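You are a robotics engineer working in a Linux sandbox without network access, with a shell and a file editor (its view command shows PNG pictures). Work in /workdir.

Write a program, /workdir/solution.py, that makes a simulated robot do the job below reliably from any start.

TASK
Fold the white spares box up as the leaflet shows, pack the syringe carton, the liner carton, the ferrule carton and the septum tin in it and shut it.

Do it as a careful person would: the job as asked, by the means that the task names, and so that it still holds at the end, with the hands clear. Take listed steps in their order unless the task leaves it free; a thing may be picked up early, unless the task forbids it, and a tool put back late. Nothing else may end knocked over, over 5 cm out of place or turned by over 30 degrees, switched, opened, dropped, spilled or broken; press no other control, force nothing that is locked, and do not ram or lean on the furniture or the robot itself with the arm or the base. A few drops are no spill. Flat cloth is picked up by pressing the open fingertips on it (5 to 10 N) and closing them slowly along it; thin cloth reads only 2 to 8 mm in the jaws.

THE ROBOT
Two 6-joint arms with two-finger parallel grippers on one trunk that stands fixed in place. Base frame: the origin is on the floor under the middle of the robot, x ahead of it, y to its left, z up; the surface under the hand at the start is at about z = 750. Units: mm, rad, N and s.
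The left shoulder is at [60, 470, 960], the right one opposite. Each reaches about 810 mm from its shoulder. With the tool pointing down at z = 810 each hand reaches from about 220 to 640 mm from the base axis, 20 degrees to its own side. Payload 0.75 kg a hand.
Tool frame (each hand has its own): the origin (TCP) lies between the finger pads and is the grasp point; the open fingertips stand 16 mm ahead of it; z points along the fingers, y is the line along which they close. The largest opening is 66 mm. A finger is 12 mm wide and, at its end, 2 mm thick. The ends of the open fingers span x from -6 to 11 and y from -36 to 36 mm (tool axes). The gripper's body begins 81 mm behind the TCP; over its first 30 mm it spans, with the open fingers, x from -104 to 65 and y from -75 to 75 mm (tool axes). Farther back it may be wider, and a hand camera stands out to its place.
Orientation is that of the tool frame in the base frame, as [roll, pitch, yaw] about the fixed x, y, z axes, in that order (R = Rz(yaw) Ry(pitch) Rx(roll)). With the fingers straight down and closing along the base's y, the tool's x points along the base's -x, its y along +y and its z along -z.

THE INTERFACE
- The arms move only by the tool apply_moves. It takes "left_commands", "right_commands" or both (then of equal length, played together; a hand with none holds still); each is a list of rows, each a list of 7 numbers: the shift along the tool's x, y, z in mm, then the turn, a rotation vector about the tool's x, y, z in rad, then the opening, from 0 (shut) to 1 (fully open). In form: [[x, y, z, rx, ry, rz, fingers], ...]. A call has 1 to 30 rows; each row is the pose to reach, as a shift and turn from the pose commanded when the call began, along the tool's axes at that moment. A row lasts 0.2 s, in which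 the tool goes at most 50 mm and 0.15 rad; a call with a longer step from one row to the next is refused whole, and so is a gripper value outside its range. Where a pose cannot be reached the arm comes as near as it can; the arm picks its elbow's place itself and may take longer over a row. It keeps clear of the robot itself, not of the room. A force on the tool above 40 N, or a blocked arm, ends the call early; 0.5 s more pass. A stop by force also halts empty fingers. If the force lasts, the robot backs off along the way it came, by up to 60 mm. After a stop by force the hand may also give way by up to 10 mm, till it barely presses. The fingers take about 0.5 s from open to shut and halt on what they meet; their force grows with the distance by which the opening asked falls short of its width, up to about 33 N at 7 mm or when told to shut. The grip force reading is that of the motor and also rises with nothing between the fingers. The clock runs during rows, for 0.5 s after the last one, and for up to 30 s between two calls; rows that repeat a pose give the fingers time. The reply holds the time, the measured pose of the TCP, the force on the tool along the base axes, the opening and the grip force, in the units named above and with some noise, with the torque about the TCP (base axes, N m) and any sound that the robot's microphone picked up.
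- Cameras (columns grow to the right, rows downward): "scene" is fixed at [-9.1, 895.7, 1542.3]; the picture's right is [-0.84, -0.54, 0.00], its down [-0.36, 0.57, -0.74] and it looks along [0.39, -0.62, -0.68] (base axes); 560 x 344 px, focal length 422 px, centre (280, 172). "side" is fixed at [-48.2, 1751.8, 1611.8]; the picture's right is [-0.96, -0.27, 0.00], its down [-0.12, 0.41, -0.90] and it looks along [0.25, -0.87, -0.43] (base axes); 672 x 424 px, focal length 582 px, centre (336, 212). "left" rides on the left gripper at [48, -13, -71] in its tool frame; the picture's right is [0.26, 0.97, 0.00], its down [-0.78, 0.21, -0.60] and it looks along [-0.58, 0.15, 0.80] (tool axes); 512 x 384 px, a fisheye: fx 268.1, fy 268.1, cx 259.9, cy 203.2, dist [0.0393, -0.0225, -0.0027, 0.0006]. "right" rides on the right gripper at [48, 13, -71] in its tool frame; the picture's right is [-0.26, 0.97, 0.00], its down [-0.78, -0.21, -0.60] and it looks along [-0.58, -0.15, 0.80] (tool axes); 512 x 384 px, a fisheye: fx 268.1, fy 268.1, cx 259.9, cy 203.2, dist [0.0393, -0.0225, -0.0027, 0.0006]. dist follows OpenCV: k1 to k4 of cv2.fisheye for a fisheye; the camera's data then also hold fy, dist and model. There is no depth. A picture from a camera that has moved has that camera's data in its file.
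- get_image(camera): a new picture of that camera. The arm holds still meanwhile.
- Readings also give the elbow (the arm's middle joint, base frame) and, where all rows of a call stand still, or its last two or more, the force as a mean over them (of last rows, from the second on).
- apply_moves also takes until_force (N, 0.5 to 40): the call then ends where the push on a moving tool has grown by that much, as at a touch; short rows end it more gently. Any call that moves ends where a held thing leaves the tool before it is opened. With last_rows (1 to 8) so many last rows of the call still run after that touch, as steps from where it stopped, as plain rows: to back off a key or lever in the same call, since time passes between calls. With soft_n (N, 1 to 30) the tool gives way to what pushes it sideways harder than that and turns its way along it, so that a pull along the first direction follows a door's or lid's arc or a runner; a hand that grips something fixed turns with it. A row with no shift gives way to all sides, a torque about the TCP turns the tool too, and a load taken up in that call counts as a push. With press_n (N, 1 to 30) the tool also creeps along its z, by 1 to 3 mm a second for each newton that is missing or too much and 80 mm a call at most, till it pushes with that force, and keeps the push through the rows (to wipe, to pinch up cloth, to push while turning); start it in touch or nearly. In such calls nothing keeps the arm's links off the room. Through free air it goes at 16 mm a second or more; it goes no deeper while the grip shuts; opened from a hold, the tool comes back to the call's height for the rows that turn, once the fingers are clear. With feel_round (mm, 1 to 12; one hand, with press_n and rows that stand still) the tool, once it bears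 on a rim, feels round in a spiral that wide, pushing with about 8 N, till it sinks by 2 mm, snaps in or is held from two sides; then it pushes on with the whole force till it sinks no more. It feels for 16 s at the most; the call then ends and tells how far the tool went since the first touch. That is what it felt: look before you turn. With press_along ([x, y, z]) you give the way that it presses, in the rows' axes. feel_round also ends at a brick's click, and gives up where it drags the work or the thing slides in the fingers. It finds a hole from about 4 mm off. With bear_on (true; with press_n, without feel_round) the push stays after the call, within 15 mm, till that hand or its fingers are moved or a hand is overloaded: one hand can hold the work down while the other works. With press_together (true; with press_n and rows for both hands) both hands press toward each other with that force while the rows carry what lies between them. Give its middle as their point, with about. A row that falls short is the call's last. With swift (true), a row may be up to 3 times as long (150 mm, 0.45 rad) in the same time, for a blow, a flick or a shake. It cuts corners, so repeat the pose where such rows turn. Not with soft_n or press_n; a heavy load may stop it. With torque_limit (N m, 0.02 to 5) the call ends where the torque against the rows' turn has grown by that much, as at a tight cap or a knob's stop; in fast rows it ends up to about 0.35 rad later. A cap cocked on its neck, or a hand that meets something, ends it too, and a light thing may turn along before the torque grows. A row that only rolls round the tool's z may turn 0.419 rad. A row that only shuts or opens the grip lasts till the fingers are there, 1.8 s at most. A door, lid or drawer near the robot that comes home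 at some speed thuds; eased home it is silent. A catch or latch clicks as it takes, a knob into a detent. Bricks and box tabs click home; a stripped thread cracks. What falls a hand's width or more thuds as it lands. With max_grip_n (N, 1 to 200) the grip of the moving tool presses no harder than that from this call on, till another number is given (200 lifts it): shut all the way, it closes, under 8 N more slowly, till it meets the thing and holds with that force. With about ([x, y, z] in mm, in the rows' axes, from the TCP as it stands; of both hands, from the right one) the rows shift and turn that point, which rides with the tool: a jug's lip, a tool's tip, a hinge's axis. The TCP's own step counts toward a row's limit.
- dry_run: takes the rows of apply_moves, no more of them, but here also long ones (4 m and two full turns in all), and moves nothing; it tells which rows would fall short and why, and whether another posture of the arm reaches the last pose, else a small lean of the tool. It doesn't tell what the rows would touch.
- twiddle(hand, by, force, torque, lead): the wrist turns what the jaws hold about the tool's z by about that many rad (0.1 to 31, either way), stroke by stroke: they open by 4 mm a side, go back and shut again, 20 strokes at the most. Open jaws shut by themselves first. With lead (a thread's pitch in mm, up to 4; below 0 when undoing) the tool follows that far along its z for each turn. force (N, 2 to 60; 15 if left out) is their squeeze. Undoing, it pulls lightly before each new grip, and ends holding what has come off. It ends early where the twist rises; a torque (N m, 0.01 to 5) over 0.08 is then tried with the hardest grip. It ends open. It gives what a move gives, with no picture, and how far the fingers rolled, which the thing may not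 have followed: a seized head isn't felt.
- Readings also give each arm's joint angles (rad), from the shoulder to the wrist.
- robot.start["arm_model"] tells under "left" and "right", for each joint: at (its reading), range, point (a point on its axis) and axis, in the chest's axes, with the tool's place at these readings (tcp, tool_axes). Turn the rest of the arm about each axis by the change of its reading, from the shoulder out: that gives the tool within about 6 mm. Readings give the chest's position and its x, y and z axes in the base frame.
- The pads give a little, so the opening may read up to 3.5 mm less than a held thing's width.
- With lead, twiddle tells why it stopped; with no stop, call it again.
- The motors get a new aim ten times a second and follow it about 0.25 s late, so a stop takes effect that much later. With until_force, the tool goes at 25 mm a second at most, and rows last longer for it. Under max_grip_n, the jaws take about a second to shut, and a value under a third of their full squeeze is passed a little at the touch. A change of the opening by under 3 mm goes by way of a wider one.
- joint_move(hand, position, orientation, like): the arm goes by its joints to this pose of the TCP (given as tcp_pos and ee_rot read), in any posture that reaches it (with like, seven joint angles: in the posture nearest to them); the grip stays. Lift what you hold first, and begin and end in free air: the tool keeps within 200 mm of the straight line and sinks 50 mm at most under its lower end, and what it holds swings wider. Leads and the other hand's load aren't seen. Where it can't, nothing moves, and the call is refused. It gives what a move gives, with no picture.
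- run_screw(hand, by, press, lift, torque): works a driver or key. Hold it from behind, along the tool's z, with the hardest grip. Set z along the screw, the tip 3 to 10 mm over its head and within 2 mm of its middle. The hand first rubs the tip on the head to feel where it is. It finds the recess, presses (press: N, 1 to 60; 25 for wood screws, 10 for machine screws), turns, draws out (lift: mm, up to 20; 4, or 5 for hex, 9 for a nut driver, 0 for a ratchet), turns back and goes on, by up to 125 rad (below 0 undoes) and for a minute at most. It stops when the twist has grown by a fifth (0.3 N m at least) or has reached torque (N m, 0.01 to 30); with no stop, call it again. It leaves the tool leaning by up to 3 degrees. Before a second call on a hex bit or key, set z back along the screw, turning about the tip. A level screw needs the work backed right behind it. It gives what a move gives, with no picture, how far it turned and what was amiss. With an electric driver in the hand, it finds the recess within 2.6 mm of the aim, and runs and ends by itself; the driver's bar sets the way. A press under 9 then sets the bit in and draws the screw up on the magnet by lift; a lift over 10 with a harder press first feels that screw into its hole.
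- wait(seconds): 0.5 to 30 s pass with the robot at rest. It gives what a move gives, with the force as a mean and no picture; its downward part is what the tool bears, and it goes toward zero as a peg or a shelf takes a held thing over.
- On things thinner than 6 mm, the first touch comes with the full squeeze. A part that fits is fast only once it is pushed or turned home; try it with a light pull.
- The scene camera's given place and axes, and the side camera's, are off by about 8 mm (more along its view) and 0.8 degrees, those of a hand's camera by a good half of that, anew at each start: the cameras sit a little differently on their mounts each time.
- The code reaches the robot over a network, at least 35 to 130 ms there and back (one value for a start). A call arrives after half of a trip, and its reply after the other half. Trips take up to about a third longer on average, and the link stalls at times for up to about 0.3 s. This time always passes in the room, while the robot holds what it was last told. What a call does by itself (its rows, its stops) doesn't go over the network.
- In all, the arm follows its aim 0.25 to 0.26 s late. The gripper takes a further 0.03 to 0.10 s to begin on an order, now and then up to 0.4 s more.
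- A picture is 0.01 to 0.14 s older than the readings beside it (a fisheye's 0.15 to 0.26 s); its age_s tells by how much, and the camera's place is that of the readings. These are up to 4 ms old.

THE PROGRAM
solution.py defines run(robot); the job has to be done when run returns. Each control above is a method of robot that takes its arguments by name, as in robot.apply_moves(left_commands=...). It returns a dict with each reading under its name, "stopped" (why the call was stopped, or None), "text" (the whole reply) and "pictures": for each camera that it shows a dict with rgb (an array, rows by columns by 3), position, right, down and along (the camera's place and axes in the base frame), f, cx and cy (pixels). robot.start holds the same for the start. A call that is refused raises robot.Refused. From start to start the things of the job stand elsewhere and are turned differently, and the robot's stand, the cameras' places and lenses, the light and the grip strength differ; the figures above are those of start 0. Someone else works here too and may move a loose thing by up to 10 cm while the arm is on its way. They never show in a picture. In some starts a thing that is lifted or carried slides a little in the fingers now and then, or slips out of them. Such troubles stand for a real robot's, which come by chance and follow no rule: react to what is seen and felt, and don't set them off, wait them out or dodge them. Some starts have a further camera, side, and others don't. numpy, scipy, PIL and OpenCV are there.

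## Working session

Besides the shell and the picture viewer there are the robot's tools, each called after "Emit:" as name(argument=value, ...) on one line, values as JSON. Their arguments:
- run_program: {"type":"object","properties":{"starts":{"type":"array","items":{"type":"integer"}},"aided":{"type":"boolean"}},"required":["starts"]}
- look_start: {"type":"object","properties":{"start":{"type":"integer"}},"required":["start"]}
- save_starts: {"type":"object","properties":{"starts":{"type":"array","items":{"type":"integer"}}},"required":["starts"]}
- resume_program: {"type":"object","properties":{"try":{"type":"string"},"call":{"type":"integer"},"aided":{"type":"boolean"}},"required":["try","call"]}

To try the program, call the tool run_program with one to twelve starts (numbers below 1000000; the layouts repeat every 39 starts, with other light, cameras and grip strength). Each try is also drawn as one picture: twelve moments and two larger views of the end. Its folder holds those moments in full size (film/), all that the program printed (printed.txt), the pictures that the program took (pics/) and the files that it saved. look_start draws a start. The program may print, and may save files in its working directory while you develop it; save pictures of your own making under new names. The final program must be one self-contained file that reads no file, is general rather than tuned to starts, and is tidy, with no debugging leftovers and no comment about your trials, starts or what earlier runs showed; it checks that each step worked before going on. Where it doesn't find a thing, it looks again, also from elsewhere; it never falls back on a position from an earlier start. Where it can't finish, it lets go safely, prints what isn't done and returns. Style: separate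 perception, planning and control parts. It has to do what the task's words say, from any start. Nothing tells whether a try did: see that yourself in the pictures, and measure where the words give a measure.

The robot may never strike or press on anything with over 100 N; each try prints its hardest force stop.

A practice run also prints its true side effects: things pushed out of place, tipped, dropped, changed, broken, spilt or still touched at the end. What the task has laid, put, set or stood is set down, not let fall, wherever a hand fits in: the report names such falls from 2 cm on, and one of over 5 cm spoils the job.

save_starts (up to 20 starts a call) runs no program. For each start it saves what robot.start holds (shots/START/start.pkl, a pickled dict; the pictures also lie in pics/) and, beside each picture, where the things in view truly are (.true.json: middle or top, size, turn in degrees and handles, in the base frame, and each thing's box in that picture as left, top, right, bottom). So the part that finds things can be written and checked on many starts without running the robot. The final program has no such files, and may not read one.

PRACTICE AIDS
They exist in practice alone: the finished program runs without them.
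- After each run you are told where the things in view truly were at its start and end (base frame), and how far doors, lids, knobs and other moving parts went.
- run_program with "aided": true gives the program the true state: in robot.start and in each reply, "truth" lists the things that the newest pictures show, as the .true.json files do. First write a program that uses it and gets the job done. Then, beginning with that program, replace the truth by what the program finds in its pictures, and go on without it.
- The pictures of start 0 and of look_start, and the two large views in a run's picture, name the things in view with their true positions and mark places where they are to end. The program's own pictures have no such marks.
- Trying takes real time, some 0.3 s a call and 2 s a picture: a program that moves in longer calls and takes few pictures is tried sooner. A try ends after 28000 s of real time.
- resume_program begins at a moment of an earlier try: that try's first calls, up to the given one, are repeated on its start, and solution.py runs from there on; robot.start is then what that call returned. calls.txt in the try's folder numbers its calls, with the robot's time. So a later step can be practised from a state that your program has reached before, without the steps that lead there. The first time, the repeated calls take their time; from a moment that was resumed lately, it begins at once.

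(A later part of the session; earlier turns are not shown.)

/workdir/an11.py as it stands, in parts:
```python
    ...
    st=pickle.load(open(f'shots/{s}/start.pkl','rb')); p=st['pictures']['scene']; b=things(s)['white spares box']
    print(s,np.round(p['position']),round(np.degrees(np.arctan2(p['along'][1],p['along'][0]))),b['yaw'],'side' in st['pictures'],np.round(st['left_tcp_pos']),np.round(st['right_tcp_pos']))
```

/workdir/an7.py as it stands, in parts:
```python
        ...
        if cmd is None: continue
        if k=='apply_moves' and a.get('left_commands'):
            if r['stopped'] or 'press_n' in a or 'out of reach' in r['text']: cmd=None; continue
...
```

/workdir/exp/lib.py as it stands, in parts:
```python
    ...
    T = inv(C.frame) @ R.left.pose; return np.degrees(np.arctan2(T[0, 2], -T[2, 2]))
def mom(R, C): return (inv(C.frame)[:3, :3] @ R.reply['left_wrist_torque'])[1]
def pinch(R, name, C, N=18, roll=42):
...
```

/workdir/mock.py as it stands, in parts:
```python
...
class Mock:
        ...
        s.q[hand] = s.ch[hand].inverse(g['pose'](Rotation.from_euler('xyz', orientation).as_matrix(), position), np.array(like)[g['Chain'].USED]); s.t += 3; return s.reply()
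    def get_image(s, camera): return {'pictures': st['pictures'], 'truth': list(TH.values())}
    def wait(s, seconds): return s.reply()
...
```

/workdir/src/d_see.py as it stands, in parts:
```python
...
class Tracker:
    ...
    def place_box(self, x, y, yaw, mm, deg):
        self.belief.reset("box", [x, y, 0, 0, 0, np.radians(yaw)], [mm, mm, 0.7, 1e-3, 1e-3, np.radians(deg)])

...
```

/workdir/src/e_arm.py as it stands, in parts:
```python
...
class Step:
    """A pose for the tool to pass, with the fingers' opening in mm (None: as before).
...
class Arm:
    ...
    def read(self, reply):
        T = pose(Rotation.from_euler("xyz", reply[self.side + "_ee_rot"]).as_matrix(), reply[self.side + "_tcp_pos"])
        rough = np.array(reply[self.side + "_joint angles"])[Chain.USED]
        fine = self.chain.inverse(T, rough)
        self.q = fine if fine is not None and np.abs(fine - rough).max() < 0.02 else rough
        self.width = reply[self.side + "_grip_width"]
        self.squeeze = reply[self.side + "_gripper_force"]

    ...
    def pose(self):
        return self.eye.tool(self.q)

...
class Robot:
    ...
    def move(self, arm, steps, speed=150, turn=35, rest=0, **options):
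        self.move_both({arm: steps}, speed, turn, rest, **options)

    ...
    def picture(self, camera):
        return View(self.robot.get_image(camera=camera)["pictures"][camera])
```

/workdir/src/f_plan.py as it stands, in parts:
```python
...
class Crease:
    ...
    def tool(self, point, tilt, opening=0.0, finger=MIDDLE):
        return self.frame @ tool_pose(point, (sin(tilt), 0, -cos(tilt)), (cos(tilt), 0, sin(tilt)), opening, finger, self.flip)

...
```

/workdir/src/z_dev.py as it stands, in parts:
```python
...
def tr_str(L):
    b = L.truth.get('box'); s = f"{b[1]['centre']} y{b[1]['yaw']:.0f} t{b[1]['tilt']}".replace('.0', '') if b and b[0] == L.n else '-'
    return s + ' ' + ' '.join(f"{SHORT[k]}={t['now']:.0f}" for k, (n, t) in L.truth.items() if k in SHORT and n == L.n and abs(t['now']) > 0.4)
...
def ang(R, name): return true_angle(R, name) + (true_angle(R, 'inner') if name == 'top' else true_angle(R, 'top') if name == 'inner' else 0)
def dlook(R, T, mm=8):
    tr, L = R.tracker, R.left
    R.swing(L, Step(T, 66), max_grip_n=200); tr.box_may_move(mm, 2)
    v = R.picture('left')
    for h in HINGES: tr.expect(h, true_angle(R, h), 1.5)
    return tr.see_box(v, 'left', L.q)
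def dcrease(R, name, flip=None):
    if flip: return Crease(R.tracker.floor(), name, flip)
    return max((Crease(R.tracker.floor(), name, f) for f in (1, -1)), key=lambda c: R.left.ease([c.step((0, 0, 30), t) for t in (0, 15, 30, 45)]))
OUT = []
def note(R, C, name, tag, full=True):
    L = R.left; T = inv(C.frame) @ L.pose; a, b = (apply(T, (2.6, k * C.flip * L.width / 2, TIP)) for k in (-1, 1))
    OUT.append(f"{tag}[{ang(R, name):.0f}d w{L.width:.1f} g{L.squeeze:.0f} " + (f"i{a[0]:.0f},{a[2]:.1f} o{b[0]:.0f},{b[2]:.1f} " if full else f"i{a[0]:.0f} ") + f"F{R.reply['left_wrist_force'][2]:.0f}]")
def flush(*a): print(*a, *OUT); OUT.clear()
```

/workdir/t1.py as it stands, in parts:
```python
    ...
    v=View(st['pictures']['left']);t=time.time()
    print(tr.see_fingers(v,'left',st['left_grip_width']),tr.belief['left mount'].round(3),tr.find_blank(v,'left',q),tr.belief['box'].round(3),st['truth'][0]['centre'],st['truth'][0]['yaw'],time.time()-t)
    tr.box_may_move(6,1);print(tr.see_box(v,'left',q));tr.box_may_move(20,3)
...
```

```bash
cd /workdir; cat src/d_see.py; ls start0 start0/pics; cat mk dev.py lay.py
```

```text
# =====================================================================================
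# Perception: one Gaussian belief over the arms' errors, the box's place and its folds
# =====================================================================================

class Belief:
    def __init__(self):
        self.x, self.P, self.at = np.zeros(0), np.zeros((0, 0)), {}

    def add(self, name, sigma):
        n, k = len(self.x), len(sigma)
        self.at[name] = np.arange(n, n + k)
        self.x = np.r_[self.x, np.zeros(k)]
        self.P = np.pad(self.P, (0, k))
        self.reset(name, 0.0, sigma)

    def reset(self, name, mean, sigma):
        i = self.at[name]
        self.x[i] = mean
        self.P[i, :] = self.P[:, i] = 0
        self.P[i, i] = np.square(sigma)

    def loosen(self, name, sigma):
        i = self.at[name]
        self.P[i, i] += np.square(sigma)

    def __getitem__(self, name):
        return self.x[self.at[name]]

    def sigma(self, name):
        return np.sqrt(np.diag(self.P)[self.at[name]])

    def solve(self, x, J, residual, noise, reach):
        """A robust step from x: the new mean, its covariance and the measurements' weights."""
        prior = np.linalg.inv(self.P)
        new, weight = x, np.ones(len(residual))
        for _ in range(6):
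            w = weight / noise**2
            H = prior + J.T @ (J * w[:, None])
            new = x + np.linalg.solve(H, J.T @ (w * residual) - prior @ (x - self.x))
            weight = 1 / (1 + ((residual - J @ (new - x)) / reach)**2)**2
        P = np.linalg.inv(H)
        return new, (P + P.T) / 2, weight


class HandEye:
    """How a hand and its camera truly lie, given the readings: joint offsets, sag and mount."""

    def __init__(self, belief, chain, side):
        self.belief, self.chain, self.side = belief, chain, side
        s = 1 if side == "left" else -1
        axes = [[s * 0.2568, -0.7751, -0.5773], [0.9665, s * 0.206, s * 0.1532], [0, -0.5973, 0.802]]
        self.mount = pose(Rotation.from_matrix(axes).as_matrix(), (48.1, -s * 12.85, -71.1))
        belief.add(side + " joints", [0.01, 0.012, 0.012, 0.04, 0.04, 0.04, 0.002, 0.003])
        belief.add(side + " base", [3, 3, 1.5])
        belief.add(side + " mount", [2.2, 2.2, 5, 0.005, 0.005, 0.005])

    def loads(self, q):
        """Gravity's torque (N m) on the shoulder and the elbow."""
        elbow, wrist, turns = self.chain.frames(q)
        ahead = turns[0][:, 0]
        hand = wrist + 70 * turns[5][:, 2]
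        outer = 7.4 * (elbow + wrist) / 2 + 6.9 * hand
        about_elbow = (outer - 14.3 * elbow) @ ahead
        about_shoulder = about_elbow + 18.2 * (elbow - self.chain.shoulder) @ ahead
        return vec(about_shoulder, about_elbow) / 1000

    def _terms(self, q):
        """The joints' errors for each unknown."""
        terms = np.eye(6, 8)
        terms[1, 6], terms[2, 7] = self.loads(q) - (6.0, 2.6)
        return terms

    def tool(self, q, x=None):
        """The tool's true pose at the read joints q."""
        x, at = self.belief.x if x is None else x, self.belief.at
        return pose(None, x[at[self.side + " base"]]) @ self.chain.forward(q + self._terms(q) @ x[at[self.side + " joints"]])

    def joints(self, T, near):
        """The joints that are read when the tool truly has the pose T; None out of reach."""
        q = self.chain.inverse(pose(None, -self.belief[self.side + " base"]) @ T, near)
        return None if q is None else q - self._terms(q) @ self.belief[self.side + " joints"]

    def camera(self, q, x):
        """The poses of the tool and its camera at the read joints q."""
        at = self.belief.at
        tool = self.tool(q, x) @ from_six(x[at["play"]])
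        return tool, tool @ self.mount @ from_six(x[at[self.side + " mount"]])

    def twists(self, q, x):
        """For each block of unknowns the camera's twists about the base's origin."""
        tool, camera = self.camera(q, x)
        return {self.side + " joints": self.chain.jacobian(q, np.zeros(3)) @ self._terms(q),
                self.side + " base": np.eye(6, 3), "play": own_twists(tool), self.side + " mount": own_twists(camera)}


def own_twists(T):
    """Twists about the base's origin of shifts along and turns about a frame's own axes."""
    R, p = T[:3, :3], T[:3, 3]
    return np.block([[R, np.cross(p, R.T).T], [np.zeros((3, 3)), R]])


class Marks:
    """Short pieces of the creases, slots and cut edges of the blank."""

    def __init__(self, piece=19.0):
        rows = []
        for k, (name, p) in enumerate(PANELS.items()):
            joined = [c for c in PANELS.values() if c.parent == name] + ([p] if p.parent else [])
            for a, b, n in zip(p.outline, np.roll(p.outline, -1, 0), p.normals):
                crease = next((c for c in joined if max(abs((e - c.hinge[:2]) @ c.outward[:2]) for e in (a, b)) < 0.1), None)
                length = np.linalg.norm(b - a)
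                if (crease is None or crease is p) and length > 12:
                    cuts = np.linspace(2 / length, 1 - 2 / length, max(1, round(length / piece)) + 1)
                    rows += [(k, crease is p, *(a + (b - a) * s), *(a + (b - a) * t), *n) for s, t in zip(cuts, cuts[1:])]
        rows = np.array(rows, float)
        self.panel, self.crease = rows[:, 0].astype(int), rows[:, 1] > 0
        self.a, self.b, self.normal = (np.c_[rows[:, i:i + 2], np.zeros(len(rows))] for i in (2, 4, 6))
        self.parent = np.array([NAMES.index(PANELS[NAMES[k]].parent or "floor") for k in self.panel])
        self.carried = np.array([[carried_by(h, NAMES[k]) for h in HINGES] for k in self.panel])

    def seen_from(self, poses, eye):
        """Ends of every piece as it shows from a point, the width of its dark line (0: a plain edge)
        and whether the other panels leave it in sight."""
        stack = np.array([poses[n] for n in NAMES])
        R, origin = stack[self.panel, :3, :3], stack[self.panel, :3, 3]
        a, b, out = (np.einsum("nij,nj->ni", R, v) for v in (self.a + Z * CARD / 2, self.b + Z * CARD / 2, self.normal))
        a, b = a + origin, b + origin
        to_eye = eye - (a + b) / 2
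        to_eye /= np.linalg.norm(to_eye, axis=1)[:, None]
        own, other = R[:, :, 2], stack[self.parent, :3, 2]
        faces, other_faces, cut_faces = ((v * to_eye).sum(1) for v in (own, other, out))
        inside = self.crease & (faces > 0) & (other_faces > 0)
        outside = self.crease & (faces <= 0) & (other_faces <= 0)
        dark_cut = ~self.crease & (cut_faces > 0.35)
        middle = (own + other) / np.maximum(1 + (own * other).sum(1), 0.5)[:, None]
        rim = np.cross(b - a, to_eye)
        rim *= (np.sign((rim * out).sum(1)) / np.linalg.norm(rim, axis=1))[:, None]
        shift = np.where(self.crease[:, None], rim, own * np.sign(faces)[:, None])
        shift[inside], shift[outside], shift[dark_cut] = middle[inside], -0.8 * middle[outside], 0
        a, b = a + shift * CARD / 2, b + shift * CARD / 2
        width = np.where(inside, 5.0, np.where(dark_cut, CARD * cut_faces, 0.0))
        grazing = (np.abs(faces) < 0.12) | (outside & ((own * other).sum(1) > 0.9))
        return a, b, width, ~(hidden(a, eye, poses) | hidden(b, eye, poses) | grazing)


def hidden(points, eye, poses, margin=1.5):
    """Which points have a panel between them and the eye."""
    covered = np.zeros(len(points), bool)
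    distance = np.linalg.norm(points - eye, axis=1)
    for name, panel in PANELS.items():
        back = inv(poses[name] @ pose(None, Z * CARD / 2))
        p, e = apply(back, points), apply(back, eye)
        share = p[:, 2] / (p[:, 2] - e[2] + 1e-9)
        hit = p + share[:, None] * (e - p)
        covered |= (share * distance > 3) & (share < 1) & (np.abs(p[:, 2]) > 0.4) & (panel.outside(hit[:, :2]) < margin)
    return covered


class EdgeImage:
    """Responses of a picture to dark lines and plain edges, across given pieces of line."""

    STEP = 0.5

    def __init__(self, view):
        self.view = view
        rgb = view.rgb.astype(np.float32)
        self.log = np.log(rgb + 8)
        bright = np.percentile(rgb.max(2), 85)
        dark = ndimage.binary_opening(rgb.max(2) < 0.36 * bright, iterations=3)
        clear = ~ndimage.binary_dilation(dark, iterations=4)
        clear[:3], clear[-3:], clear[:, :3], clear[:, -3:] = False, False, False, False
        self.clear = clear.astype(np.float32)

    def respond(self, line, normal, width, reach):
        """line: pixels along each piece. Gives the offsets and the response at each of them."""
        pad = 20
        offsets = np.arange(-np.ceil(reach / self.STEP) - pad, np.ceil(reach / self.STEP) + pad + 1) * self.STEP
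        px = line[:, :, None, :] + offsets[None, None, :, None] * normal[:, None, None, :]
        strips = self.view.sample(self.log, px)
        profile = 0.5 * (strips.mean(1) + np.median(strips, 1))
        grey = profile.mean(2)
        tint = profile - grey[..., None]
        response = np.zeros(grey.shape)
        scale = np.where(width > 0, np.clip(np.round(0.8 * width) / 2, 1.0, 4.0), 0.0)
        for s in np.unique(scale):
            k, sigma = scale == s, max(s, 1.0) / self.STEP
            if s > 0:
                response[k] = 2.5 * sigma**2 * ndimage.gaussian_filter1d(grey[k], sigma, 1, order=2)
            else:
                slope, hue = (ndimage.gaussian_filter1d(v[k], sigma, 1, order=1) for v in (grey, tint))
                response[k] = 2.0 * sigma * np.sqrt(slope**2 + 4 * (hue**2).sum(2))
        response *= self.view.sample(self.clear, px).min(1) > 0.99
        return offsets[pad:-pad], response[:, pad:-pad]


def best_peaks(offsets, response, spread, floor):
    """For each row the likeliest peak, given how far from zero it may lie: offset and height."""
    left, here, right = response[:, :-2], response[:, 1:-1], response[:, 2:]
    peak = (here > left) & (here >= right) & (here > floor) & (left > 0) & (right > 0)
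    score = peak * np.sqrt(np.clip(here, 0, 8 * floor)) * np.exp(-0.5 * (offsets[1:-1] / spread[:, None])**2)
    rows, k = np.arange(len(score)), score.argmax(1)
    a, b, c = left[rows, k], here[rows, k], right[rows, k]
    fine = 0.5 * (a - c) / np.minimum(a - 2 * b + c, -1e-9)
    found = score[rows, k] > 0.01 * np.sqrt(floor)
    return np.where(found, offsets[k + 1] + fine * (offsets[1] - offsets[0]), 0.0), b * found


class Tracker:
    """Fits the jointed model of the box and the fingers' outline to the hand cameras' pictures."""

    PLAY = [0.3, 0.3, 0.3, 0.002, 0.002, 0.002]

    def __init__(self, chains):
        self.belief = Belief()
        self.eyes = {side: HandEye(self.belief, chain, side) for side, chain in chains.items()}
        self.belief.add("play", self.PLAY)
        self.belief.add("box", [1, 1, 1, 1, 1, 1])
        self.belief.add("folds", np.full(len(HINGES), 1e-3))
        self.marks = Marks()
        self.used = None

    # ---- state

    def floor(self, x=None):
        b = (self.belief.x if x is None else x)[self.belief.at["box"]]
        return pose(_rz(b[5]), b[:3] + Z * TABLE_Z) @ from_six(vec(0, 0, 0, b[3], b[4], 0))

    def angles(self, x=None):
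        return dict(zip(HINGES, np.degrees((self.belief.x if x is None else x)[self.belief.at["folds"]])))

    def poses(self, x=None):
        return panel_poses(self.floor(x), self.angles(x))

    def place_box(self, x, y, yaw, mm, deg):
        self.belief.reset("box", [x, y, 0, 0, 0, np.radians(yaw)], [mm, mm, 0.7, 1e-3, 1e-3, np.radians(deg)])

    def box_may_move(self, mm, deg):
        self.belief.loosen("box", [mm, mm, 0, 0, 0, np.radians(deg)])

    def expect(self, hinge, angle, spread):
        i = self.belief.at["folds"][HINGES.index(hinge)]
        self.belief.x[i] = np.radians(angle)
        self.belief.P[i, :] = self.belief.P[:, i] = 0
        self.belief.P[i, i] = np.radians(spread)**2

    # ---- measurements

    def _joints(self, view, side, near):
        eye = self.eyes[side]
        return eye.chain.inverse(view.T @ inv(eye.mount), near)

    def _slopes(self, view, camera, points, normal):
        """Change of each point's pixel, along its normal, for a twist of the point (n x 6)."""
        base = view.project(points, camera)
        g = np.stack([((view.project(points + 0.01 * e, camera) - base) * normal).sum(1) for e in (X, Y, Z)], 1) / 0.01
        return np.c_[g, np.cross(points, g)]

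    def _predict(self, view, side, q, x):
        """The pieces in sight: pixels along them, normals, dark widths, pixels per mm and the Jacobian."""
        eye, at, m = self.eyes[side], self.belief.at, self.marks
        camera, poses = eye.camera(q, x)[1], self.poses(x)
        a, b, width, visible = m.seen_from(poses, camera[:3, 3])
        line = view.project(a[:, None] + (b - a)[:, None] * np.linspace(0.03, 0.97, 9)[None, :, None], camera)
        along = line[:, -1] - line[:, 0]
        length = np.linalg.norm(along, axis=1) + 1e-9
        normal = np.c_[-along[:, 1], along[:, 0]] / length[:, None]
        centre = line[:, 4]
        visible &= (length > 6) & (line.min((1, 2)) > 0) & (centre[:, 0] < view.width) & (centre[:, 1] < view.height)
        slopes = self._slopes(view, camera, (a + b) / 2, normal)
        zoom = np.linalg.norm(slopes[:, :3], axis=1)
        apart = centre[None] - centre[:, None]
        across, lengthwise = (np.abs((apart * v[:, None]).sum(2)) for v in (normal, along / length[:, None]))
        rival = (np.abs(normal @ normal.T) > 0.95) & (lengthwise < 0.55 * length[:, None]) & visible[None]
        rival &= across < np.maximum(3.5, 1.6 * width * zoom)[:, None]
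        np.fill_diagonal(rival, False)
        visible &= ~rival.any(1)
        J = np.zeros((len(a), len(x)))
        for block, twists in eye.twists(q, x).items():
            J[:, at[block]] = -slopes @ twists
        box = own_twists(poses["floor"])
        box[:3, :3] = np.eye(3)
        J[:, at["box"]] = slopes @ box
        for k, name in enumerate(HINGES):
            axis, point = poses[name][:3, :3] @ PANELS[name].axis, apply(poses[name], PANELS[name].hinge)
            J[:, at["folds"][k]] = m.carried[:, k] * (slopes @ np.r_[np.cross(point, axis), axis])
        k = np.flatnonzero(visible)
        return k, line[k], normal[k], width[k] * zoom[k], zoom[k], J[k]

    def see_box(self, view, side, near):
        """Takes in one picture of the box; gives the share of the expected edges that were found."""
        belief = self.belief
        belief.reset("play", 0.0, self.PLAY)
        image, q = EdgeImage(view), self._joints(view, side, near)
        x, P, share = belief.x.copy(), belief.P, 0.0
        for doubt in (1, 0.6, 0.35, 0.2, 0.1, 0.04, 0):
            k, line, normal, width, zoom, J = self._predict(view, side, q, x)
            clear = view.sample(image.clear, line).min(1) > 0.99
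            if clear.sum() < 6:
                return 0.0
            noise = np.hypot(np.where(width > 0, 0.5, 0.7), 0.45 * zoom)
            before, now = (np.sqrt(((J @ C) * J).sum(1)) for C in (belief.P, P))
            spread = np.minimum(np.sqrt((doubt * before)**2 + now**2 + noise**2), 20)
            offsets, response = image.respond(line, normal, width, 3 * spread.max())
            offset, height = best_peaks(offsets, response, 1.3 * spread, 0.018)
            ok = clear & (height > 0)
            reach = 2.5 * np.hypot(noise, 0.4 * doubt * before)
            trust = noise * np.sqrt(1 + 0.03 / np.maximum(height, 1e-3)) * (1 + 2 * doubt)
            x, P, weight = belief.solve(x, J[ok], offset[ok], trust[ok], reach[ok])
            share = (weight > 0.5).sum() / clear.sum()
        belief.x, belief.P = x, P
        self.used = (k[ok], line[ok], normal[ok], offset[ok], weight, line[clear & ~ok])
        return share

    def touch(self, side, q, point, height):
        """Takes in that a point of the tool lies at a height above the table."""
        belief, eye = self.belief, self.eyes[side]
        place = apply(eye.tool(q), point)
        J = np.zeros((1, len(belief.x)))
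        for block in (side + " joints", side + " base"):
            J[0, belief.at[block]] = np.r_[Z, np.cross(place, Z)] @ eye.twists(q, belief.x)[block]
        J[0, belief.at["box"][2]] = -1
        belief.x, belief.P, _ = belief.solve(belief.x, J, vec(self.floor()[2, 3] + height - place[2]), vec(0.4), 8.0)

    def see_fingers(self, view, side, opening):
        """Finds how the camera sits on its mount from the outline of the open fingers."""
        belief, eye = self.belief, self.eyes[side]
        at = belief.at[side + " mount"]
        grey = view.rgb.astype(np.float32).mean(2)
        x, P, good = belief.x.copy(), belief.P, 0
        for spread in (9, 5, 2.5, 1.2, 0.8):
            camera = eye.mount @ from_six(x[at])
            ends, centres = [], []
            for s in (-1, 1):
                corners = finger_corners(opening, s)
                seen = apply(inv(camera), corners)
                hull = cv2.convexHull((seen[:, :2] / seen[:, 2:]).astype(np.float32), returnPoints=False).ravel()
                for i, j in zip(hull, np.roll(hull, 1)):
                    if abs(i - j) == 4 or (abs(i - j) == 2 and max(i, j) < 4):
                        for t in np.linspace(0.1, 0.9, 6) if abs(i - j) == 4 else (0.3, 0.5, 0.7):
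                            ends.append([corners[i] + (corners[j] - corners[i]) * (t + d) for d in (-0.03, 0, 0.03)])
                            centres.append(corners.mean(0))
            ends = np.array(ends)
            line = view.project(ends, camera)
            normal = (line[:, 2] - line[:, 0]) @ [[0, 1], [-1, 0]]
            normal *= (np.sign(((line[:, 1] - view.project(centres, camera)) * normal).sum(1))
                       / np.linalg.norm(normal, axis=1))[:, None]
            offsets = np.arange(-3 * spread - 3, 3 * spread + 3.1, 0.25)
            profile = view.sample(grey, line[:, :, None] + offsets[None, None, :, None] * normal[:, None, None]).mean(1)
            response = ndimage.gaussian_filter1d(profile, 3, 1, order=1) * (np.roll(profile, 10, 1) < 75)
            offset, height = best_peaks(offsets, response, np.full(len(line), 1.5 * spread), 3.0)
            ok = height > 0
            J = np.zeros((len(line), len(x)))
            J[:, at] = -self._slopes(view, camera, ends[:, 1], normal) @ own_twists(camera)
            x, P, weight = belief.solve(x, J[ok], offset[ok], np.full(ok.sum(), 0.3 + 0.1 * spread), 1.2 * spread)
            good = (weight > 0.6).sum() / len(line)
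        if good > 0.7:
            belief.x, belief.P = x, P
        return good > 0.7

    def find_blank(self, view, side, near):
        """Searches a picture for the creases of the flat blank; gives how clearly they stand out."""
        camera = self.eyes[side].camera(self._joints(view, side, near), self.belief.x)[1]
        cell, corner = 2.0, vec(0, -300)
        grid = np.stack(np.meshgrid(np.arange(420), np.arange(580), indexing="ij"), -1) * cell + corner
        px = view.project(np.dstack([grid, np.full(grid.shape[:2], TABLE_Z + CARD)]), camera)
        image = EdgeImage(view)
        grey, clear = view.sample(image.log.mean(2), px), view.sample(image.clear, px) > 0.99
        rough = ndimage.uniform_filter(np.abs(grey - ndimage.gaussian_filter(grey, 3)), 11)
        best = (-np.inf,)
        pieces = [(a[:2], b[:2]) for a, b, c in zip(self.marks.a, self.marks.b, self.marks.crease) if c]
        for yaw in np.arange(-45, 60, 1.5):
            turn = rot(Z, yaw)[:2, :2]
            level = cv2.getRotationMatrix2D((290, 210), -yaw, 1.0)
            score = 0
            g, ok = (cv2.warpAffine(v.astype(np.float32), level, (580, 420), borderValue=0) for v in (grey, clear & (rough < 0.06)))
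            for axis in (0, 1):
                sigma = [5.0, 5.0]
                sigma[axis] = 1.5
                ridge = np.clip(ndimage.gaussian_filter(g, sigma, order=[2 * (axis == 0), 2 * (axis == 1)]), -0.006, 0.006)
                ridge = ndimage.maximum_filter1d(ridge * ndimage.minimum_filter(ok > 0.99, 7), 3, axis)
                template = np.zeros((151, 341), np.float32)
                for a, b in pieces:
                    if abs(a[axis] - b[axis]) < 1:
                        cv2.line(template, *[tuple(np.round(e[::-1] / cell + (170, 75)).astype(int)) for e in (a, b)], 1.0)
                score = score + cv2.filter2D(ridge.astype(np.float32), -1, template, borderType=cv2.BORDER_CONSTANT)
            i, j = np.unravel_index(score.argmax(), score.shape)
            place = corner + cell * (vec(210, 290) + turn @ (vec(i, j) - (210, 290)))
            best = max(best, (float(score[i, j]), *place, yaw))
        self.place_box(*best[1:], 4.0, 1.5)
        return best[0]
start0:
pics

start0/pics:
000_left.json
000_left.png
000_right.json
000_right.png
000_scene.json
000_scene.png
000_side.json
000_side.png
#!/bin/bash
cd /workdir; cat src/[a-y]_*.py src/z_dev.py exp/lib.py exp/$1.py > solution.py; python3 -m py_compile solution.py && echo ok
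import sys,pickle,json,glob,time
for f in ('a_geom','b_kin','c_model','d_see'): exec(open(f'/workdir/src/{f}.py').read())
from PIL import Image
np.set_printoptions(suppress=True,linewidth=200)
def draw(tr,v,k=2,gain=True):
    im=cv2.resize(v.rgb,None,fx=k,fy=k,interpolation=cv2.INTER_CUBIC)
    P=lambda p:((np.asarray(p)+.5)*k-.5).round().astype(np.int32)
    ks,line,n,off,w,miss=tr.used
    for l,nn,o,ww in zip(line,n,off,w):
        cv2.polylines(im,[P(l[2:-2])],False,(0,200,0) if ww>.5 else (255,0,0))
        if ww<=.5:cv2.line(im,tuple(P(l[4])),tuple(P(l[4]+o*nn)),(255,0,0))
    for l in miss:cv2.polylines(im,[P(l[2:-2])],False,(0,0,255))
    return im
def sheet(ims,n,path='v/a.png'):
    h=max(i.shape[0] for i in ims);w=max(i.shape[1] for i in ims)
    W=np.zeros((h*(-(-len(ims)//n)),w*n,3),np.uint8)
    for k,i in enumerate(ims):W[k//n*h:k//n*h+i.shape[0],k%n*w:k%n*w+i.shape[1]]=i
    Image.fromarray(W).save(path)
def joints(r,h):return np.array(r[h+'_joint angles'])[Chain.USED]
import json,glob,numpy as np
def things(s):
    d={}
    for f in glob.glob(f'/workdir/shots/{s}/pics/*.true.json'):
        j=json.load(open(f))
        for t in (j if isinstance(j,list) else j['things']): d[t['name']]=t
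    return d
if __name__=='__main__':
  for s in range(39):
    d=things(s)
    b=d.get('white spares box');t=d.get('grey picking tray') or {'centre':[0,0],'yaw':0}
    its=[d[k]['centre'][:2] if k in d else None for k in ('syringe carton','liner carton','ferrule carton','septum tin')]
    print(s,[int(v) for v in b['centre'][:2]],int(b['yaw']),'tray',[int(v) for v in t['centre'][:2]],int(t['yaw']),'dL',int(np.hypot(b['centre'][0]-60,b['centre'][1]-470)),'dR',int(np.hypot(b['centre'][0]-60,b['centre'][1]+470)),'itemsL',max([int(np.hypot(p[0]-60,p[1]-470)) for p in its if p]),'R',max([int(np.hypot(p[0]-60,p[1]+470)) for p in its if p]))
```

View /workdir/start0/pics/000_scene.png

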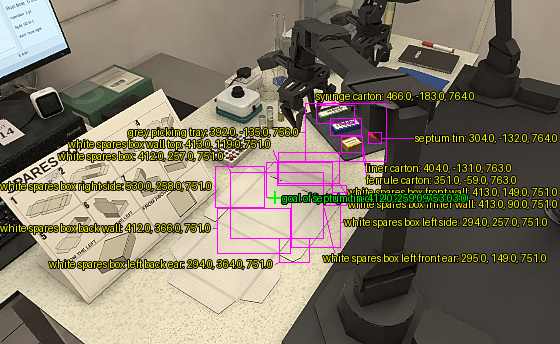

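```bash
cd /workdir; cat > exp/e13.py <<'EOF'
RESUME = '/workdir/runs/019_start0/state_a.pkl'
def experiment(R):
    tr, L = R.tracker, R.left
    def prep(name):
        C = dcrease(R, name); s = dlook(R, C.tool((0, 0, 110), 0), 10); OUT.append(f"{s:.2f} {tr_str(R.robot)[:20]}"); return dcrease(R, name, C.flip), ang(R, name)
    b = R.robot.truth['box'][1]; tr.place_box(*b['centre'][:2], b['yaw'], 2, 1)
    def attempt(tag, f, name, *a, **k):
        try: f(R, name, *prep(name), *a, **k)
        except Trouble as e:
            OUT.append('TR ' + str(e)[:60]); R.move(L, [Step(pose(None, 60 * Z) @ L.pose, 40)])
        flush(name, tag)
    attempt('again', regrip, 'flap', (135, 75))
    attempt('hold', regrip, 'flap', (135, 75), 30)
    attempt('flat', pin_close, 'flap')
    attempt('flat', pin_close, 'wing_l')
    attempt('flat hard', pin_close, 'wing_l', N=25)
    attempt('flat hold', pin_close, 'wing_l', hold=30)
    attempt('reverse', regrip, 'flap', (50,))
    attempt('again', regrip, 'flap', (120, 100))
    prep('flap'); flush(); R.robot.wait(seconds=30); R.picture('left'); print(tr_str(R.robot))
EOF
./mk e13; python3 mock.py 0; cat /tmp/mock_start0/more.txt | cut -c1-250; tail -5 runs/019_start0/more.txt | cut -c1-400
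```

```text
ok
mock end 102 s 64 calls
flap again 0.90 [489, 188, 752] y-3  135[55d w2.0 g10 i-23 F0] 75[55d w2.0 g10 i8 F0] rest[55d w30.0 g0 i-4 F0]
flap hold 0.90 [489, 188, 752] y-3  135[55d w2.0 g10 i-24 F0] 75[55d w2.0 g10 i8 F0] rest[55d w30.0 g0 i-5 F0]
flap flat 0.90 [489, 188, 752] y-3  pin[55d w66.0 g0 i-32 F0] A[55d w16.6 g0 i-31,-3.8 o-18,6.4 F0] B[55d w37.5 g0 i-58 F0] flat[55d w37.5 g0 i-59,-0.1 o-22,-2.0 F0] rest[55d w37.5 g0 i-26 F0]
wing_l flat 0.90 [489, 188, 752] y-3  pin[65d w66.0 g0 i-39 F0] A[65d w22.7 g0 i-39,-2.6 o-19,7.5 F0] B[65d w37.0 g0 i-59 F0] flat[65d w37.0 g0 i-60,1.8 o-23,-0.2 F0] rest[65d w37.0 g0 i-27 F0]
wing_l flat hard 0.90 [489, 188, 752] y-3  pin[65d w66.0 g0 i-39 F0] A[65d w22.7 g0 i-39,-2.5 o-19,7.7 F0] B[65d w37.0 g0 i-59 F0] flat[65d w37.0 g0 i-59,-3.3 o-22,-5.3 F0] rest[65d w37.0 g0 i-27 F0]
wing_l flat hold 0.90 [489, 188, 752] y-3  pin[65d w66.0 g0 i-39 F0] A[65d w22.7 g0 i-39,-2.4 o-19,7.7 F0] B[65d w37.0 g0 i-59 F0] flat[65d w37.0 g0 i-59,1.7 o-22,-0.3 F0] rest[65d w37.0 g0 i-26 F0]
flap reverse 0.90 [489, 188, 752] y-3  50[55d w2.0 g10 i21 F0] rest[55d w30.0 g0 i7 F0]
flap again 0.90 [489, 188, 752] y-3  120[55d w2.0 g10 i-18 F0] 100[55d w2.0 g10 i-7 F0] rest[55d w30.0 g0 i-21 F0]
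0.90 [489, 188, 752] y-3 
[489, 188, 752] y-3 t0 side_r=1 wing_l=65 flap=55
    [489, 188, 752] y-3 t0 wing_l=65 flap=55
top TROUBLE the left arm cannot reach [482.  13. 852.]
    [489, 188, 752] y-3 t0 wing_l=65 flap=55
STATE a call 132
[489, 188, 752] y-3 t0 wing_l=65 flap=55
```

Emit:
resume_program(try="019_start0", call=132, aided=true)

```text
start 0: the program ran to its end; ended at 403 s after 72 calls; force stops 2, the hardest at 40 N; side effects: prep rack was pushed out of place; mouse was pushed out of place; picture: runs/020_start0/film.png
truly, at the start (base frame, mm): white spares box middle [412.0, 257.0, 751.0], turned 0.0 degrees; syringe carton middle [466.0, -183.0, 764.0], turned -121.0 degrees; white spares box inside top [412.0, 259.0, 753.0], turned 0.0 degrees; liner carton middle [404.0, -131.0, 763.0], turned -126.0 degrees; ferrule carton middle [351.0, -59.0, 763.0], turned -119.0 degrees; septum tin middle [304.0, -132.0, 764.0], turned -123.0 degrees; grey picking tray middle [392.0, -135.0, 756.0], turned -123.0 degrees; white spares box left side middle [294.0, 257.0, 751.0], turned to 0.0 degrees (shut 90.0, open 0.0); white spares box front wall middle [413.0, 149.0, 751.0], turned to -0.0 degrees (shut 90.0, open 0.0); white spares box left front ear middle [295.0, 149.0, 751.0], turned to -0.0 degrees (shut 90.0, open 0.0); white spares box wall top middle [413.0, 119.0, 751.0], turned to -0.0 degrees (shut 90.0, open 0.0); white spares box inner wall middle [413.0, 90.0, 751.0], turned to -0.0 degrees (shut 90.0, open 0.0); white spares box back wall middle [412.0, 366.0, 751.0], turned to -0.0 degrees (shut 90.0, open 0.0); white spares box left back ear middle [294.0, 364.0, 751.0], turned to 0.0 degrees (shut 90.0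, open 0.0); headspace cap middle [605.0, -64.0, 821.0], turned -90.0 degrees; white spares box right side middle [530.0, 258.0, 751.0], turned to 0.0 degrees (shut 90.0, open 0.0)
truly, at the end (base frame, mm): white spares box middle [507.0, 160.0, 752.0], turned -5.0 degrees; syringe carton middle [466.0, -183.0, 764.0], turned -121.0 degrees; white spares box inside top [507.0, 162.0, 753.0], turned -5.0 degrees; liner carton middle [404.0, -132.0, 763.0], turned -126.0 degrees; ferrule carton middle [350.0, -59.0, 763.0], turned -119.0 degrees; septum tin middle [304.0, -133.0, 764.0], turned -123.0 degrees; white spares box lid flap middle [535.0, 451.0, 773.0], turned to 79.5 degrees (shut 90.0, open 0.0); white spares box lid middle [527.0, 371.0, 751.0], turned to 0.0 degrees (shut 90.0, open 0.0); white spares box left lid wing middle [446.0, 382.0, 771.0], turned to 103.7 degrees (shut 90.0, open 0.0); leaflet middle [750.0, 503.0, 883.0], turned -85.0 degrees; white spares box right lid wing middle [635.0, 364.0, 752.0], turned to 0.2 degrees (shut 90.0, open 0.0); grey picking tray middle [392.0, -136.0, 756.0], turned -123.0 degrees; white spares box back wall middle [518.0, 268.0, 752.0], turned to -0.0 degrees (shut 90.0, open 0.0); white spares box right back ear middle [635.0, 256.0, 752.0], turned to 0.1 degrees (shut 90.0, open 0.0); white spares box left front ear middle [380.0, 64.0, 752.0], turned to 0.0 degrees (shut 90.0, open 0.0); white spares box left back ear middle [400.0, 278.0, 752.0], turned to 0.0 degrees (shut 90.0, open 0.0)
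truly, parts that move: white spares box left side turns from 90 (shut) to 0 (open) degrees: 0 at the start, -0.1 to 0.3 on the way, 0.1 at the end; white spares box front wall turns from 90 (shut) to 0 (open) degrees: -0 at the start, -0 to 0.1 on the way, 0 at the end; white spares box left front ear turns from 90 (shut) to 0 (open) degrees: -0 at the start, -0.1 to 0.2 on the way, 0 at the end; white spares box wall top turns from 90 (shut) to 0 (open) degrees: -0 at the start, -0 to -0 on the way, 0 at the end; white spares box inner wall turns from 90 (shut) to 0 (open) degrees: -0 at the start, -0 to -0 on the way, 0 at the end; white spares box back wall turns from 90 (shut) to 0 (open) degrees: -0 at the start, -0.2 to 0.3 on the way, -0 at the end; white spares box left back ear turns from 90 (shut) to 0 (open) degrees: 0 at the start, -0.1 to 0.3 on the way, 0 at the end; white spares box right side turns from 90 (shut) to 0 (open) degrees: 0 at the start, 0 to 1.5 on the way, 0.9 at the end
```

```bash
cd /workdir; cat runs/020_start0/more.txt | cut -c1-400
```

```text
flap again 0.95 [489, 188, 752] y-3  135[133d w1.9 g33 i-23 F3] 75[74d w1.9 g33 i7 F2] rest[69d w29.8 g0 i-5 F-8]
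flap hold 1.00 [487, 189, 752] y-4  135[133d w2.2 g33 i-23 F5] 75[75d w2.2 g33 i6 F1] rest[75d w29.9 g0 i-7 F-8]
flap flat 0.97 [486, 187, 752] y-4  pin[75d w65.5 g0 i-40 F14] A[109d w22.0 g0 i-33,1.9 o-13,12.0 F12] B[85d w37.6 g0 i-56 F-7] flat[82d w37.5 g0 i-58,1.4 o-20,-0.5 F6] rest[80d w37.5 g0 i-24 F-8]
wing_l flat 0.56 [488, 165, 751] y-3  pin[65d w65.5 g0 i-40 F10] A[120d w21.7 g0 i-34,1.5 o-15,11.8 F21] B[88d w37.9 g1 i-56 F-4] flat[85d w37.8 g2 i-59,1.3 o-22,-0.4 F8] rest[68d w37.2 g0 i-26 F-8]
wing_l flat hard 0.38 [502, 161, 752] y-5  pin[68d w65.1 g0 i-40 F13] A[120d w21.2 g0 i-35,1.5 o-16,11.5 F20] B[99d w37.5 g3 i-54 F-1] TR stopped in row 5 (left hand): the force on the tool passed i
wing_l flat hold 0.49 [507, 161, 752] y-5  pin[68d w65.4 g0 i-41 F11] A[142d w20.6 g0 i-35,1.7 o-16,11.5 F18] B[155d w38.3 g1 i-59 F-2] flat[172d w38.4 g3 i-62,6.2 o-24,3.8 F15] rest[104d w37.4 g0 i-26 F-8]
flap reverse 0.40 [507, 160, 752] y-5  50[80d w0.0 g24 i20 F4] rest[80d w30.0 g0 i10 F-4]
flap again 0.45 [507, 160, 752] y-5  120[80d w0.0 g26 i-14 F2] 100[80d w0.0 g26 i-5 F-8] rest[80d w29.8 g0 i-18 F-8]
0.45 [507, 160, 752] y-5 
[507, 160, 752] y-5 t0 wing_l=104 flap=80
```

```bash
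cd /workdir; cat > an12.py <<'EOF'
exec(open('dev.py').read())
log=pickle.load(open(sys.argv[1],'rb')); a,b=int(sys.argv[2]),int(sys.argv[3])
for n,(k,arg,r) in enumerate(log):
    if not a<=n<=b: continue
    t={x['name'].replace('white spares box','').strip():x for x in r.get('truth') or []}
    s=' '.join(f"{k or 'box'}={x.get('now',x['centre'])}" for k,x in t.items() if k in sys.argv[4:] or k=='')
    if k=='get_image': print(n,k,s); continue
    print(n,k[:5],len(arg.get('left_commands',[])),r['clock'],r['left_tcp_pos'],'F',r['left_wrist_force'],r['left_wrist_torque'],'w',r['left_grip_width'],round(arg['left_commands'][-1][6]*66,1) if 'left_commands' in arg else '',r['left_gripper_force'],s)
EOF
python3 an12.py runs/020_start0/log.pkl 18 31 "lid flap" lid; python3 - <<'EOF'
import pickle
log=pickle.load(open('/workdir/runs/020_start0/log.pkl','rb'))
print(log[24][2]['text']); print([t for t in log[24][2]['truth'] if 'flap' in t['name']])
EOF
```

```text
18 apply 2 262.8 [508.6, 477.1, 878.2] F [-1.5, 1.1, -7.8] [-0.05, -0.34, 0.03] w 65.7 66.0 0.1 box=[486.0, 187.0, 752.0] lid flap=74.7 lid=0.1
19 get_image box=[486.0, 187.0, 752.0] lid flap=74.7 lid=0.1
20 apply 7 264.9 [507.2, 462.9, 780.6] F [4.1, 0.2, 4.6] [0.03, 0.32, 0.07] w 65.7 66.0 0.1 box=[486.0, 187.0, 752.0] lid flap=74.7 lid=0.1
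21 apply 4 266.3 [507.9, 462.8, 773.2] F [-3.4, 0.4, 14.5] [-0.35, 0.53, 0.0] w 65.5 66.0 0.0 box=[486.0, 187.0, 752.0] lid flap=74.7 lid=-0.0
22 apply 11 269.1 [509.8, 440.3, 771.6] F [12.7, -1.8, 12.5] [0.29, 0.33, 0.09] w 22.0 23.1 0.0 box=[489.0, 174.0, 752.0] lid flap=109.0 lid=-0.0
23 apply 6 270.8 [505.7, 437.1, 776.8] F [9.3, 0.3, -7.1] [0.04, -0.31, 0.0] w 37.6 37.5 0.5 box=[487.0, 165.0, 752.0] lid flap=84.6 lid=0.0
24 apply 4 272.2 [505.8, 436.1, 768.2] F [0.2, 3.1, 6.2] [0.07, 0.4, -0.07] w 37.5 37.5 0.2 box=[488.0, 165.0, 751.0] lid flap=82.3 lid=-0.0
25 apply 8 274.4 [508.9, 468.6, 787.2] F [-12.9, -1.3, 4.0] [-0.01, 0.33, 0.02] w 37.5 37.5 0.1 box=[488.0, 165.0, 751.0] lid flap=79.8 lid=-0.0
26 apply 3 275.5 [509.5, 468.9, 845.1] F [-2.0, 0.4, -8.1] [-0.08, -0.29, 0.04] w 37.5 37.5 0.0 box=[488.0, 165.0, 751.0] lid flap=79.8 lid=-0.0
27 apply 16 279.3 [413.2, 407.2, 875.5] F [13.2, -1.4, -1.4] [0.01, 0.37, 0.01] w 66.0 66.0 0.1 box=[488.0, 165.0, 751.0] lid flap=79.8 lid=-0.0
28 get_image box=[488.0, 165.0, 751.0] lid flap=79.8 lid=-0.0
29 apply 7 281.4 [422.0, 416.3, 781.5] F [3.8, -0.4, 4.6] [0.09, 0.3, -0.05] w 66.0 66.0 0.0 box=[488.0, 165.0, 751.0] lid flap=79.8 lid=-0.0
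30 apply 4 282.8 [422.4, 416.5, 772.5] F [1.2, -0.4, 10.2] [0.04, 0.17, 0.03] w 65.5 66.0 0.1 box=[488.0, 165.0, 752.0] lid=-0.0 lid flap=79.7
31 apply 11 285.6 [444.5, 415.0, 770.0] F [3.2, -0.3, 20.8] [-0.11, 0.74, 0.02] w 21.7 22.7 0.0 box=[491.0, 164.0, 752.0] lid=0.0 lid flap=79.7
clock: 272.2
left_tcp_pos: [505.8, 436.1, 768.2]
left_ee_rot: [-3.09, 0.026, 3.101]
left_wrist_force: [0.2, 3.1, 6.2]
left_mean force: [1.11, 1.06, 5.07]
left_wrist_torque: [0.07, 0.4, -0.07]
left_grip_width: 37.5
left_gripper_force: 0.2
left_joint angles: [0.052, 0.613, 0.0, 1.705, 0.072, 0.799, -0.038]
left_elbow: [283.5, 457.2, 1171.1]
right_tcp_pos: [344.7, -82.7, 1001.3]
right_ee_rot: [-3.133, -0.004, -3.14]
right_wrist_force: [0.3, -0.5, 0.6]
right_mean force: [-0.02, -0.2, 0.01]
right_wrist_torque: [0.0, -0.01, -0.02]
right_grip_width: 65.9
right_gripper_force: 0.0
right_joint angles: [0.937, 0.443, 0.0, 1.141, -0.002, 1.566, 0.935]
right_elbow: [166.5, -323.2, 1202.4]
left joints allow a turn about the tool's z of: [2.967, -2.967]
chest position: [0.0, -0.2, 959.9]
chest axes: [[1.0, 0.0, 0.0], [0.0, 1.0, 0.0], [0.0, 0.0, 1.0]]
stops so far: 1, the hardest at 40 N
[{'name': 'white spares box lid flap', 'centre': [505.0, 455.0, 773.0], 'handles': [[505.0, 457.0, 788.0]], 'moves': 'turns', 'axis': [1.0, -0.06, 0.0], 'pivot': [505.0, 452.0, 751.0], 'now': 82.3, 'shut_open': [90.0, 0.0]}]
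```

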